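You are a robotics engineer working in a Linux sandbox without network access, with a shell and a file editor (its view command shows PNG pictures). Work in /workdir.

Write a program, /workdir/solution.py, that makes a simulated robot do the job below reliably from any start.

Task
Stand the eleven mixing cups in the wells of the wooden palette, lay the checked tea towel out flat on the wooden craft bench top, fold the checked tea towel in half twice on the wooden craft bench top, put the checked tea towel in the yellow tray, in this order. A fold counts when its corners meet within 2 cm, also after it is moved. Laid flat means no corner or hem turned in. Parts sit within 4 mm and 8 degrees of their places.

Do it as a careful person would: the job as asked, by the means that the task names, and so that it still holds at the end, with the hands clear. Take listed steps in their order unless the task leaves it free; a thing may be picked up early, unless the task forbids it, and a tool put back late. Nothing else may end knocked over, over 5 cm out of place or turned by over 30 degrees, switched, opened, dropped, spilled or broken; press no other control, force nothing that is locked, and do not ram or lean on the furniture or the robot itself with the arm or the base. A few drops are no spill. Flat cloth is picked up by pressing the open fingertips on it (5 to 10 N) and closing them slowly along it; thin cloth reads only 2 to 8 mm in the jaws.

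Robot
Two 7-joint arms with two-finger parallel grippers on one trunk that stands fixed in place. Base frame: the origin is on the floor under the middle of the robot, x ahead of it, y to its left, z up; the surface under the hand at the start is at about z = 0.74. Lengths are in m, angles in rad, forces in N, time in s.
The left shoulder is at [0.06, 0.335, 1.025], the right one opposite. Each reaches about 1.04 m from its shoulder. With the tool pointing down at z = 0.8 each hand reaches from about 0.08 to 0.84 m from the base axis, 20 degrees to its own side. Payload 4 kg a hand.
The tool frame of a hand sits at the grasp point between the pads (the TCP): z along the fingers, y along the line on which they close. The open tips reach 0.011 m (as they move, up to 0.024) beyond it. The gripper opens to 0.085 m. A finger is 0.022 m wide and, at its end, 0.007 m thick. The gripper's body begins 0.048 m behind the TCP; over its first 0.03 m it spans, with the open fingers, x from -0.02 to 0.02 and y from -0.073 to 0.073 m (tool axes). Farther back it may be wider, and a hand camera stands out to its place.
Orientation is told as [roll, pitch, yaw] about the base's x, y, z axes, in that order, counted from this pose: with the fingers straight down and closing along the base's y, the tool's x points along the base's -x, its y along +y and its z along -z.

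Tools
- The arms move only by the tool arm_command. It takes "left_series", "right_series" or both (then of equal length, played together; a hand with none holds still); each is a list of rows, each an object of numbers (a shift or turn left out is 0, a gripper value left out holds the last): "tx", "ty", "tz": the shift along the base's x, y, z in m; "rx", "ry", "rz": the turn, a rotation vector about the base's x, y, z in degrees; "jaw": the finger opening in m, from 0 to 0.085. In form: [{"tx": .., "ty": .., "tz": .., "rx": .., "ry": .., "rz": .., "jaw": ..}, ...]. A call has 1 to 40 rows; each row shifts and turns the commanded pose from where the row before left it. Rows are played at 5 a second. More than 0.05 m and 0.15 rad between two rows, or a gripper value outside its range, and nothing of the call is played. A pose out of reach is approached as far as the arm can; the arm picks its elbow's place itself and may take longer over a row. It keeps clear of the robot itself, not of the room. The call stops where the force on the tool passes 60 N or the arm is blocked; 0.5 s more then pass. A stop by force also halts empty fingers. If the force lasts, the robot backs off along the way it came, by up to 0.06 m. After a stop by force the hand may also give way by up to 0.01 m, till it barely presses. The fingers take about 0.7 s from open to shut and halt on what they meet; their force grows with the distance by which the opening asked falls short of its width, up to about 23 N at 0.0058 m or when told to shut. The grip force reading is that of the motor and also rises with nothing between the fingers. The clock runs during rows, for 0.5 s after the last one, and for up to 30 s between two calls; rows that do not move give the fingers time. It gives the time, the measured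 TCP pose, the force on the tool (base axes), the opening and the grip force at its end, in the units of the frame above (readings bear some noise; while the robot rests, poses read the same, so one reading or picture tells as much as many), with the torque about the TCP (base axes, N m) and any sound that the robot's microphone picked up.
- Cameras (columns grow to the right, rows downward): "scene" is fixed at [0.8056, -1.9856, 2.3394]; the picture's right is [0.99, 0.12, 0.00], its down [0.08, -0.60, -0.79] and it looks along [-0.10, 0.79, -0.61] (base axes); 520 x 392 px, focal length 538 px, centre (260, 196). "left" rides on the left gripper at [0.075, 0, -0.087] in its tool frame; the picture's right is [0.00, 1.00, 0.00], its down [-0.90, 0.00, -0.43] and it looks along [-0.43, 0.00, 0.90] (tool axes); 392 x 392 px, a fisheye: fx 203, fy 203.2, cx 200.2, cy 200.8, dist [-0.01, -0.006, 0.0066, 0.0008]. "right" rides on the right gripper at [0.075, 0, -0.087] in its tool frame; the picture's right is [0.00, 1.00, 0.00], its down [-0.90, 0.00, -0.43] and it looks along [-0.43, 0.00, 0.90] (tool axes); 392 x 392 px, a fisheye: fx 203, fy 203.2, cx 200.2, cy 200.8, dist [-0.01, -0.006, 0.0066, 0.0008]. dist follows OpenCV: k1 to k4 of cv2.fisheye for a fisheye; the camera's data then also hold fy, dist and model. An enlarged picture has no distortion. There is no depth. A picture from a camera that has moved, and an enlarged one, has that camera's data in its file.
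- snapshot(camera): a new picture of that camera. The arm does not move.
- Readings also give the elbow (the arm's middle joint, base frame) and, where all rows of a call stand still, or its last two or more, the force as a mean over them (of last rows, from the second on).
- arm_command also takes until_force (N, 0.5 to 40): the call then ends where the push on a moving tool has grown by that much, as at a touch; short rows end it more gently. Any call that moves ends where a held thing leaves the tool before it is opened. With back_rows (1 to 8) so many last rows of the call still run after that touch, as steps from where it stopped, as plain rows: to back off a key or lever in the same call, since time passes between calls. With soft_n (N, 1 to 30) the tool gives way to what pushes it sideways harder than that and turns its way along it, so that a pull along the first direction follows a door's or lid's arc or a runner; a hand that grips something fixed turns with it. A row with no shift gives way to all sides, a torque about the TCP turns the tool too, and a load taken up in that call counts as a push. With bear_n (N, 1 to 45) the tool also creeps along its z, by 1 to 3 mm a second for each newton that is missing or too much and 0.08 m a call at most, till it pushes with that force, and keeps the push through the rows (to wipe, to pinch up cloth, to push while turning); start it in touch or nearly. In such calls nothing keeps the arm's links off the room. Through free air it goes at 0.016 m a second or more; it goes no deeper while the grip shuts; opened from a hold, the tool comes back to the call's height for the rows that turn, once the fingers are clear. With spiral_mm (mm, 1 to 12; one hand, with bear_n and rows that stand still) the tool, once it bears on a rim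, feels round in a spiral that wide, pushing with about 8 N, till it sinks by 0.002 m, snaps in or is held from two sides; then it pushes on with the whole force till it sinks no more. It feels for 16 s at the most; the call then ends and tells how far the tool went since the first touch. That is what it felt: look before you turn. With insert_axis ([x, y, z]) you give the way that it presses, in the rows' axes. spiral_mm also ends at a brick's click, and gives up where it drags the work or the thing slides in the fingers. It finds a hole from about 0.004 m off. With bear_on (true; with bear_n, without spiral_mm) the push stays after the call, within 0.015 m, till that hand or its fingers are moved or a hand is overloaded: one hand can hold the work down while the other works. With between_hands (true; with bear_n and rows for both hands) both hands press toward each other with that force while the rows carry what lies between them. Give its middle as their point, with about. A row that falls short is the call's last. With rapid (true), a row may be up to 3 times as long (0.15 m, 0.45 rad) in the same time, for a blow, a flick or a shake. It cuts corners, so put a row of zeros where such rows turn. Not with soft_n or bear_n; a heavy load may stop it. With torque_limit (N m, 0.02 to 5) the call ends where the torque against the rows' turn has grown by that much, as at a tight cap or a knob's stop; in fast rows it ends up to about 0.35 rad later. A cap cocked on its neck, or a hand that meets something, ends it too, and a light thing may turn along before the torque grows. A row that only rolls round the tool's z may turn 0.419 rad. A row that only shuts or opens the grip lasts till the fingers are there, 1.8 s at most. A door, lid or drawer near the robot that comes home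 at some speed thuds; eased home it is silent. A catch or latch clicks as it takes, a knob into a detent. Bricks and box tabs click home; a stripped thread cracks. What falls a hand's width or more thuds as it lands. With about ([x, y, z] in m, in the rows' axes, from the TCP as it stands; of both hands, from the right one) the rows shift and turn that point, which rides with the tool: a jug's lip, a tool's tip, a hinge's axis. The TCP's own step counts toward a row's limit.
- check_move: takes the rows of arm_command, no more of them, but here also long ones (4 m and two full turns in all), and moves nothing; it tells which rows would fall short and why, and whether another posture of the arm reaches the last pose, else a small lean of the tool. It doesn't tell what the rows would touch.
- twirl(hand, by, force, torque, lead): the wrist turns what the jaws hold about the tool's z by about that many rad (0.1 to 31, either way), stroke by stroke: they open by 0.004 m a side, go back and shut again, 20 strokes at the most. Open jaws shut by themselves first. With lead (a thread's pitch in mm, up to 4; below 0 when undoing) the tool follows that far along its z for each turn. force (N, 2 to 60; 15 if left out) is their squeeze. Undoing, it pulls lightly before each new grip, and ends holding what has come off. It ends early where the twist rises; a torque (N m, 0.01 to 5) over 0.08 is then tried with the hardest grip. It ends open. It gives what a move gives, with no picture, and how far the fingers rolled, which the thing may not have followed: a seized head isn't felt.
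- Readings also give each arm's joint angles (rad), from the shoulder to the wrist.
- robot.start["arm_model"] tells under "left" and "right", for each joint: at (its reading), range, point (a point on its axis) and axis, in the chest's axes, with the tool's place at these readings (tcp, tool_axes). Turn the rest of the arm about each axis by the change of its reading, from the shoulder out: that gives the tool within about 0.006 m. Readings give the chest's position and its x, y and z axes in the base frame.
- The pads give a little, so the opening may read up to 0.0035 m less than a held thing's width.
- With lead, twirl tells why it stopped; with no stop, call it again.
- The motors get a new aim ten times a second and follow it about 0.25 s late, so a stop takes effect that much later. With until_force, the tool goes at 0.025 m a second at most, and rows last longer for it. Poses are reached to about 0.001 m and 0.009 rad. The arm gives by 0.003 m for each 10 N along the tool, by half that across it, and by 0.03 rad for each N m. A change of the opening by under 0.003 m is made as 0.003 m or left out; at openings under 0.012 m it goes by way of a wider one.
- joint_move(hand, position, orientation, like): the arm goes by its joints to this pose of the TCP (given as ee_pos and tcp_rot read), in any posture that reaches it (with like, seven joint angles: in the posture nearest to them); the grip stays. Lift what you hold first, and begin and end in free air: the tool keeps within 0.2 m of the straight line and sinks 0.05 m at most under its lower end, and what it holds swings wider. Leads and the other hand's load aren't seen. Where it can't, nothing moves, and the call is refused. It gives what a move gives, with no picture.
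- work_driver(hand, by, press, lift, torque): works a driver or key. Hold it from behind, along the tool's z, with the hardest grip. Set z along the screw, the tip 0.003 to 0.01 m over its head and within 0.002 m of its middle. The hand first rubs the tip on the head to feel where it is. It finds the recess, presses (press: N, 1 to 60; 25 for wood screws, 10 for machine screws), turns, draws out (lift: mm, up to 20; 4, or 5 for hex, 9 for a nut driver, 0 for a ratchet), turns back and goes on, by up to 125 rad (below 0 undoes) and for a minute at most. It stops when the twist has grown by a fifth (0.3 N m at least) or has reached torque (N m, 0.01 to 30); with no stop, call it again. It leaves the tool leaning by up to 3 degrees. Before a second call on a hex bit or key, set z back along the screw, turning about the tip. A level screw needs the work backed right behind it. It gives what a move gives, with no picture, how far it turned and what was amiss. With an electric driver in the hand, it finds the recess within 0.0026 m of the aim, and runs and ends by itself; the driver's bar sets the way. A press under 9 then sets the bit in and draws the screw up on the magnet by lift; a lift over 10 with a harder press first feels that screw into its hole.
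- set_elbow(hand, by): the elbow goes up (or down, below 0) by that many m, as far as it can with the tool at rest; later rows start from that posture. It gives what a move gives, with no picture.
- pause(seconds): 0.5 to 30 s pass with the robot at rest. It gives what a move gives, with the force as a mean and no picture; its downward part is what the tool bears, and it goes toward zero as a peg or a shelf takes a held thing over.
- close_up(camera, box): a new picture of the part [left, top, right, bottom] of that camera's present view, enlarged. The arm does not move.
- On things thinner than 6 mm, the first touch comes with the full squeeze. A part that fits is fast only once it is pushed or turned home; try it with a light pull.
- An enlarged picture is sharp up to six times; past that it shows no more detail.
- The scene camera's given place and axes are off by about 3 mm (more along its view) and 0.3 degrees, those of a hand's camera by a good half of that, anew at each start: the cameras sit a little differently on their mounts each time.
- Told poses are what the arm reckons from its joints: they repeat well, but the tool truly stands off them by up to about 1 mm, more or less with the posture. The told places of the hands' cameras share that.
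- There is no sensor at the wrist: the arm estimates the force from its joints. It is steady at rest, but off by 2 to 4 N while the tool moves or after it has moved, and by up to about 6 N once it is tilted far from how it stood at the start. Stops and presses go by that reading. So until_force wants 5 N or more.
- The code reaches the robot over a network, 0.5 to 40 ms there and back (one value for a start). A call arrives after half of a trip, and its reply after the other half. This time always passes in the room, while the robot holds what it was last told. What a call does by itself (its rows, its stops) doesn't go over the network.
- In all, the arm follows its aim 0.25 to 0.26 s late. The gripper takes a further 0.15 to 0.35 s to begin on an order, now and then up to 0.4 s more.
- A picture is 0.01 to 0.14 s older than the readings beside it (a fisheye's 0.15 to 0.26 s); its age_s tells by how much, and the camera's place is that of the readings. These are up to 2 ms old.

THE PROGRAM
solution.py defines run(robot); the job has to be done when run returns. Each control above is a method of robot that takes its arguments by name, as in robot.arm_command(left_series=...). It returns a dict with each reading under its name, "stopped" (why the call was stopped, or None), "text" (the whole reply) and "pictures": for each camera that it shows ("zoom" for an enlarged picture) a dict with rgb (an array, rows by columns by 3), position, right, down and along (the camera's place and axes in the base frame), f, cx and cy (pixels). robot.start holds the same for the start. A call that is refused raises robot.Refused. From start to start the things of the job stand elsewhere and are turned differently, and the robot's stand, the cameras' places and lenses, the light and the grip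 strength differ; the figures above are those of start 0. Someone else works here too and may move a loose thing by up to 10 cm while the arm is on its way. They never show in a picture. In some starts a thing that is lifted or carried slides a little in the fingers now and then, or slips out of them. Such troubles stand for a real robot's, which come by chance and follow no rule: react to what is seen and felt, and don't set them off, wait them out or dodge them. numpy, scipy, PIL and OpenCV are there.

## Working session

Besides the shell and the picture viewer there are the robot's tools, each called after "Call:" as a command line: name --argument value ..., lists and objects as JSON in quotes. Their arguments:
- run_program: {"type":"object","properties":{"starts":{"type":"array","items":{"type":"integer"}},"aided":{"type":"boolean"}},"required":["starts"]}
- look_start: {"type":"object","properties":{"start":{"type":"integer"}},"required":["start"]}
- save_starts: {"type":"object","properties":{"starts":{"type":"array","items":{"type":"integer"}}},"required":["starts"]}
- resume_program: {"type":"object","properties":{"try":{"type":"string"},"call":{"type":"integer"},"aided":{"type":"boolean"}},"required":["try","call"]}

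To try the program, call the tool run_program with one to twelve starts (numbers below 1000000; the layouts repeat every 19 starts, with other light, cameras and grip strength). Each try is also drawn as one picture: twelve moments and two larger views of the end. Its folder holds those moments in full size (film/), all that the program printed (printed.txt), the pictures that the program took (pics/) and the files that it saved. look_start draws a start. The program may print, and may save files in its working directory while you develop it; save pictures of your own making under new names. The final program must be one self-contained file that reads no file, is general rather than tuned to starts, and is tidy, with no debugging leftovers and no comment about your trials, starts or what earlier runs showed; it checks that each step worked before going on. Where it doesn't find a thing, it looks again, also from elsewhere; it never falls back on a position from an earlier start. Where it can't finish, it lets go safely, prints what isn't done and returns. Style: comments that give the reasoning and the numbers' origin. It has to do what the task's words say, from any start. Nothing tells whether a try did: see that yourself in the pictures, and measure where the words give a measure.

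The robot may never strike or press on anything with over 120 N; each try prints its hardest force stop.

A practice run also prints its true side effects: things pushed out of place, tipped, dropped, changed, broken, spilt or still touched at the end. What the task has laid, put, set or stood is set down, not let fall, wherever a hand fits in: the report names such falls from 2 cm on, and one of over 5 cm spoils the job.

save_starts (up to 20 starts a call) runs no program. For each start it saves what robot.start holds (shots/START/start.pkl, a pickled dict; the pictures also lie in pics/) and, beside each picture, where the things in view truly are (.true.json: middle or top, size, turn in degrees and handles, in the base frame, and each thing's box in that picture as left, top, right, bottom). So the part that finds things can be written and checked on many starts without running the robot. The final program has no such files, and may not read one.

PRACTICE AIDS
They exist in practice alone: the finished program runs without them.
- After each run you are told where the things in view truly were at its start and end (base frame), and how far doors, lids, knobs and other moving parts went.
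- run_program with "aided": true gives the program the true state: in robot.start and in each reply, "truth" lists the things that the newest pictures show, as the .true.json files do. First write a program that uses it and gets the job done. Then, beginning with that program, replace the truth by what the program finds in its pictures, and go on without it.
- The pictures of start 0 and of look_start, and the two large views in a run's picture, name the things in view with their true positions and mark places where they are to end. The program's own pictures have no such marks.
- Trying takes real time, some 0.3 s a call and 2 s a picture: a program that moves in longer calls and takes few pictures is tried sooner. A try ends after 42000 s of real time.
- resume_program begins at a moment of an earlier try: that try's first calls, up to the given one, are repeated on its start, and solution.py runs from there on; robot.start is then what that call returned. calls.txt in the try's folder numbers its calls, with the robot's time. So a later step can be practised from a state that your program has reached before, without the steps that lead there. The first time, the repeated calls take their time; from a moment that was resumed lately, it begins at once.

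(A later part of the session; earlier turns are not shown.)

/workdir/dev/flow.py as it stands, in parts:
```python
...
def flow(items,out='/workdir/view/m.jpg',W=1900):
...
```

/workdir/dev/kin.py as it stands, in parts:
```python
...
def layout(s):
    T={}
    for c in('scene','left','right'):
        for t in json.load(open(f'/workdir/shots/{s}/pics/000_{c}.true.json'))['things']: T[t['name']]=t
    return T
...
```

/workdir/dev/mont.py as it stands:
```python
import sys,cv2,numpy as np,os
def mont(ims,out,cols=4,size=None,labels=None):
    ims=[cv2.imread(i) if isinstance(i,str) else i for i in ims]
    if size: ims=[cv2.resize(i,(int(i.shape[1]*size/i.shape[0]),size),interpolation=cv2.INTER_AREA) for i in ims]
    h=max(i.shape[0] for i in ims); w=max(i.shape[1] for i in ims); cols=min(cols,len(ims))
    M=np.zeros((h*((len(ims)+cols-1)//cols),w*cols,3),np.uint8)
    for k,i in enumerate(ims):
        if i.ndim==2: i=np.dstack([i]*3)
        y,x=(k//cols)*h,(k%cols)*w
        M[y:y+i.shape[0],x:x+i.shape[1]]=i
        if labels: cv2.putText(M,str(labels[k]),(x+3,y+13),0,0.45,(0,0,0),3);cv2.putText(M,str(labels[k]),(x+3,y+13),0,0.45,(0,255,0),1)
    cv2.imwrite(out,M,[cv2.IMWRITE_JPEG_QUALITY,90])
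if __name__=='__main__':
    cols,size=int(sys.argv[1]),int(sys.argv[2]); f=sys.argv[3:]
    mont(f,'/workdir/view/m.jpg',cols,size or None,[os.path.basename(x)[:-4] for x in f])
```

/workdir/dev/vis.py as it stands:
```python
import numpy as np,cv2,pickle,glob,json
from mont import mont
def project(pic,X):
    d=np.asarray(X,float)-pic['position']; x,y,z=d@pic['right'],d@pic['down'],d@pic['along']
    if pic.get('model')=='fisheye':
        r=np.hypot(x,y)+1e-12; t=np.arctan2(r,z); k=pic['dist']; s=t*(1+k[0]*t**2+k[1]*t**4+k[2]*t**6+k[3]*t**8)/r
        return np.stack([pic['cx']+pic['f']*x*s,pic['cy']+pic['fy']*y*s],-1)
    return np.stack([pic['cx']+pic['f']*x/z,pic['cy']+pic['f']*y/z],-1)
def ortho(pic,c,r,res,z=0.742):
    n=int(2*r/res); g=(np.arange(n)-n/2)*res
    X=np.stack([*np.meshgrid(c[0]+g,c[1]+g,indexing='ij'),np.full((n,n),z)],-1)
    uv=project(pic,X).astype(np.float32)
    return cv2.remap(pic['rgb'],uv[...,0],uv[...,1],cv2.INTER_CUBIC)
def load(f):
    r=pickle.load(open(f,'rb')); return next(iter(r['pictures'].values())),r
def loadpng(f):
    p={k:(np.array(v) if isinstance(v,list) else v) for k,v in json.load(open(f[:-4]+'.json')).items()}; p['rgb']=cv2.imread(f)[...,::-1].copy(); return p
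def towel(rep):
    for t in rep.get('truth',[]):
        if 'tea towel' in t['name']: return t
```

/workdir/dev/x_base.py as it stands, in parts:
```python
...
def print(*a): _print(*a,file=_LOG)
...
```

View /workdir/view/m.jpg

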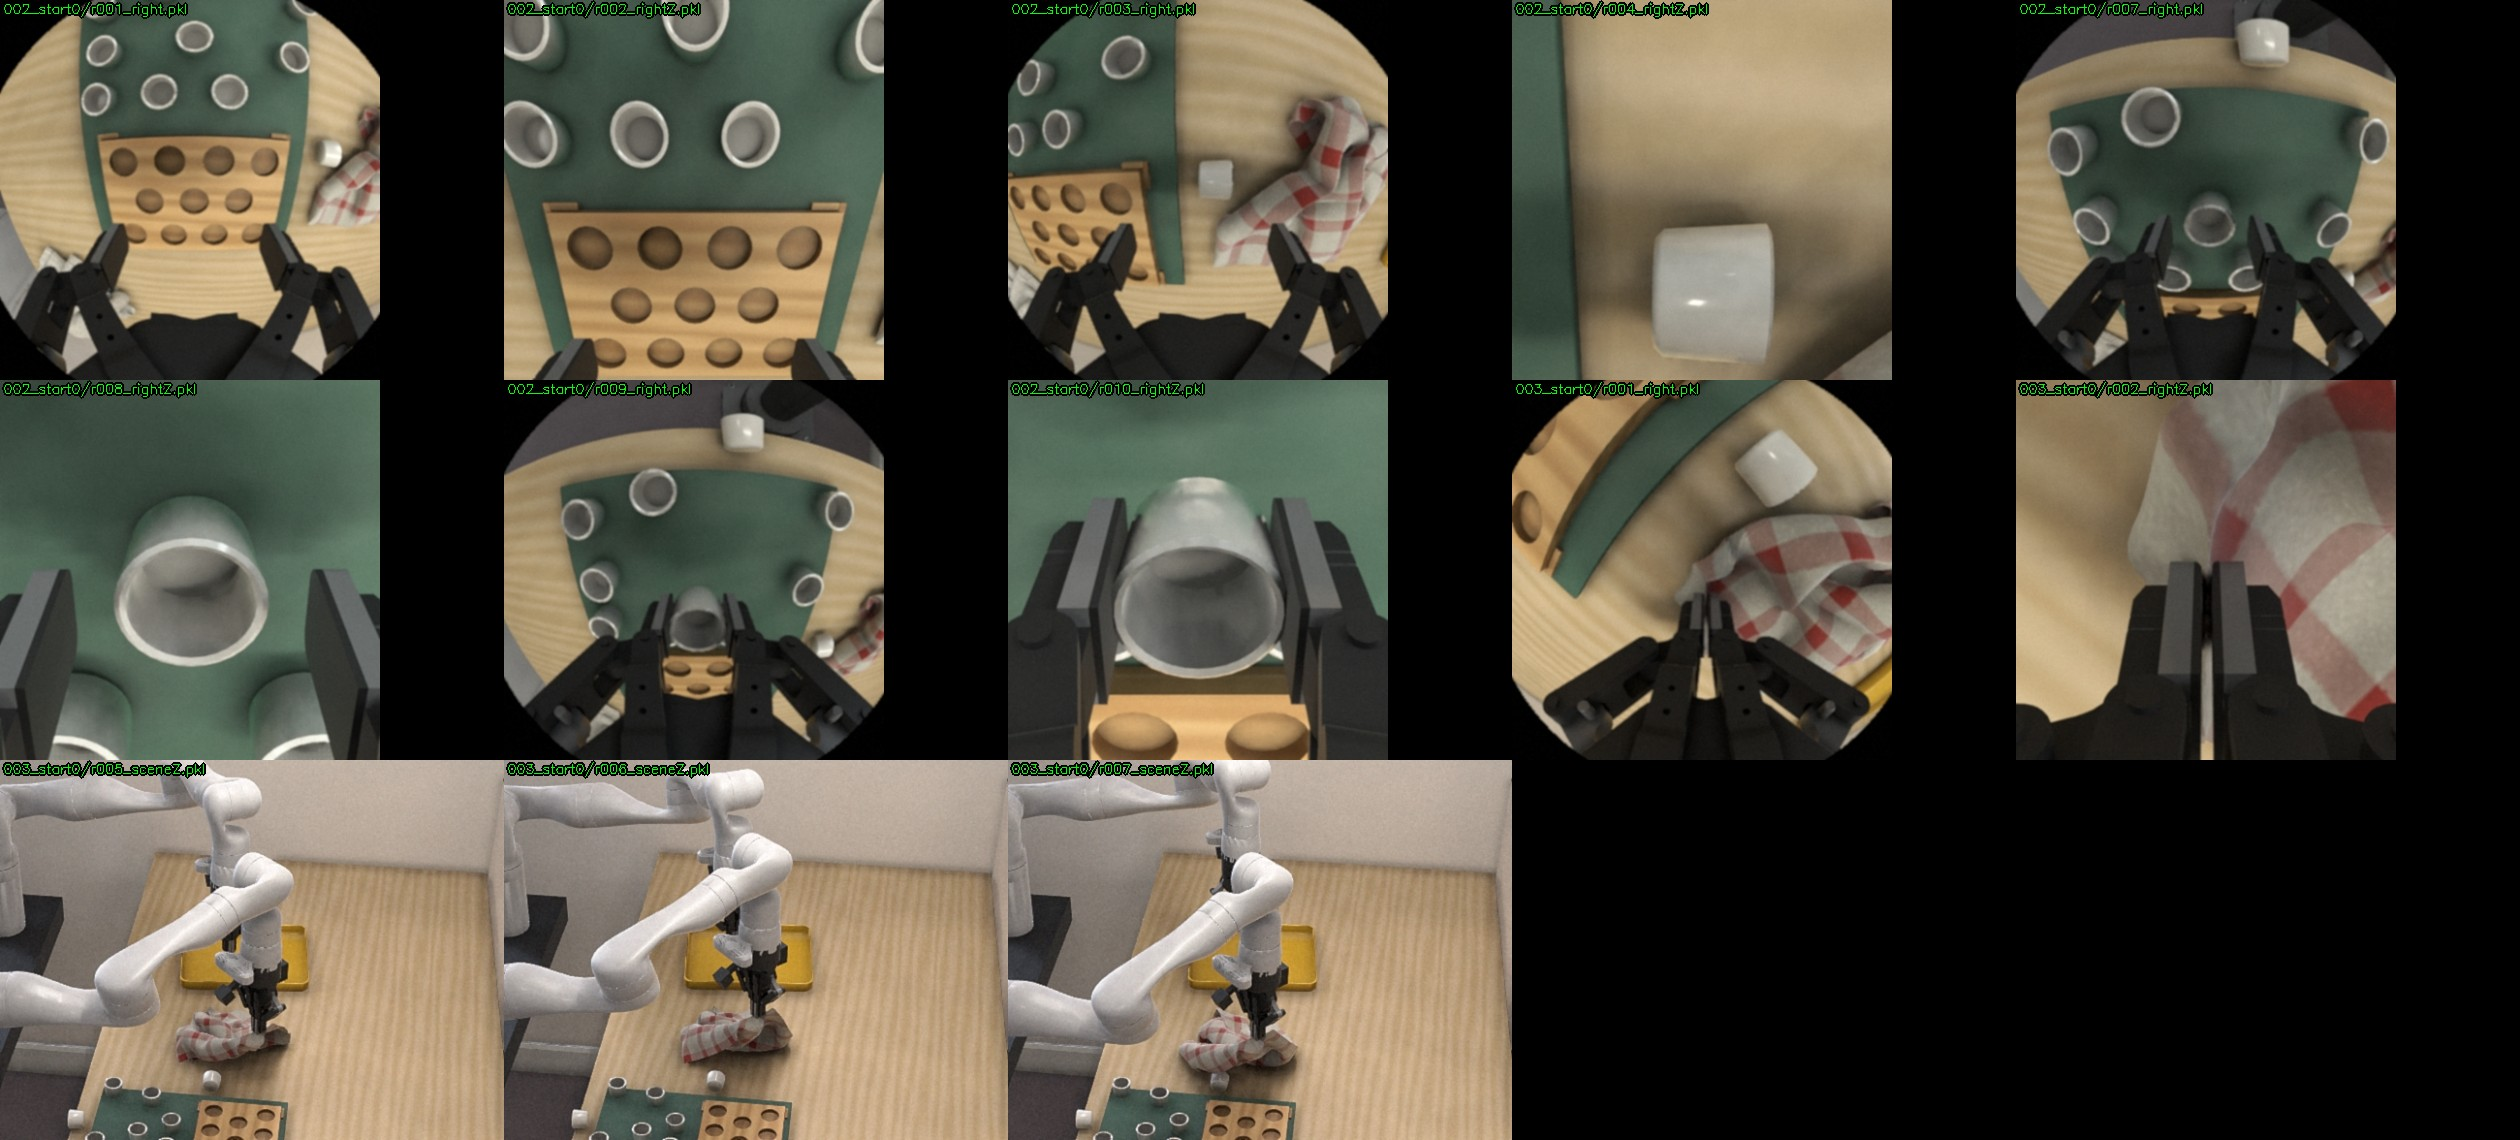

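```bash
cd /workdir/dev; python3 - <<'E'
from sol import *
import vis,glob,kin
from flow import flow
p,r=vis.load('../runs/002_start0/r002_rightZ.pkl')
a=vis.ortho(p,[0.65,-0.33],0.125,0.0004,0.765)[...,::-1].copy()
for x,ys in((-0.045,(-1.5,-.5,.5,1.5)),(0,(-1,0,1)),(0.045,(-1.5,-.5,.5,1.5))):
    for y in ys: cv2.circle(a,(int(312.5+y*0.05/0.0004),int(312.5+x/0.0004)),int(0.017/0.0004),(255,0,0),1)
p,r=vis.load('../runs/002_start0/r004_rightZ.pkl'); b=vis.ortho(p,[0.587,-0.161],0.03,0.0001,0.756)[...,::-1].copy()
p,r=vis.load('../runs/002_start0/r008_rightZ.pkl'); c=vis.ortho(p,[0.474,-0.33],0.03,0.0001,0.777)[...,::-1].copy()
flow([a,b,c])
for s in range(19):
    import json
    T={}
    for cam in('scene','left','right'):
        for t in json.load(open(f'/workdir/shots/{s}/pics/000_{cam}.true.json'))['things']: T[t['name']+str(t.get('centre'))]=t
    B=np.array(kin.layout(s)['cup board']['centre'][:2]); cups=[t for t in T.values() if 'mixing' in t['name']]
    P=np.array([t['centre'][:2] for t in cups]); D=np.linalg.norm(P[:,None]-P,axis=2)+np.eye(len(P))
    print(s,B,len(cups),D.min().round(3),[((np.array(t['centre'][:2])-B).round(3).tolist(),t['tilt'],t['yaw']) for t in cups if t['tilt']>3])
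print([t for t in r['truth'] if 'palette' in t['name'] or 'well' in t['name']], [k for k in json.load(open('/workdir/shots/0/pics/000_scene.true.json'))])
E
```

```text
(627, 1831, 3)
0 [ 0.56 -0.33] 11 0.052 [([-0.206, 0.035], 89, 93.0), ([0.027, 0.169], 87, -178.0)]
1 [ 0.56 -0.43] 11 0.057 [([0.048, -0.149], 30, -169.0), ([-0.205, 0.115], 89, -91.0)]
2 [ 0.51 -0.48] 11 0.065 []
3 [ 0.56 -0.43] 11 0.054 [([-0.002, 0.15], 28, 146.0)]
4 [ 0.56 -0.38] 11 0.054 [([-0.205, 0.087], 89, 95.0)]
5 [ 0.51 -0.43] 11 0.052 []
6 [ 0.56 -0.33] 11 0.047 [([-0.19, 0.089], 28, -164.0), ([-0.101, -0.163], 87, 177.0)]
7 [ 0.51 -0.43] 11 0.065 [([-0.165, 0.165], 86, -15.0), ([-0.204, 0.046], 89, -84.0), ([-0.208, -0.05], 86, 67.0), ([-0.037, 0.149], 31, -147.0)]
8 [ 0.56 -0.48] 11 0.051 []
9 [ 0.46 -0.43] 11 0.054 [([-0.205, -0.04], 88, -90.0)]
10 [ 0.56 -0.48] 11 0.057 [([-0.082, 0.165], 87, -177.0)]
11 [ 0.51 -0.48] 11 0.051 [([-0.206, 0.037], 89, -91.0)]
12 [ 0.51 -0.38] 11 0.057 [([-0.19, -0.029], 28, -118.0), ([0.013, 0.168], 88, 7.0)]
13 [ 0.41 -0.43] 11 0.053 [([0.022, 0.169], 89, -3.0)]
14 [ 0.46 -0.43] 11 0.063 [([-0.152, 0.167], 87, 8.0)]
15 [ 0.56 -0.48] 11 0.062 [([0.026, 0.167], 88, 180.0)]
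16 [ 0.41 -0.43] 11 0.051 [([-0.204, 0.102], 87, -88.0)]
17 [ 0.46 -0.38] 11 0.051 [([-0.155, 0.167], 89, -174.0)]
18 [ 0.46 -0.38] 11 0.061 [([-0.204, -0.11], 89, 91.0)]
[{'name': 'wooden palette', 'centre': [0.65, -0.33, 0.758], 'size': [0.21, 0.148, 0.014], 'yaw': -90.0, 'tilt': 0, 'foot_top_z': [0.751, 0.765]}] ['time_s', 'things']
```

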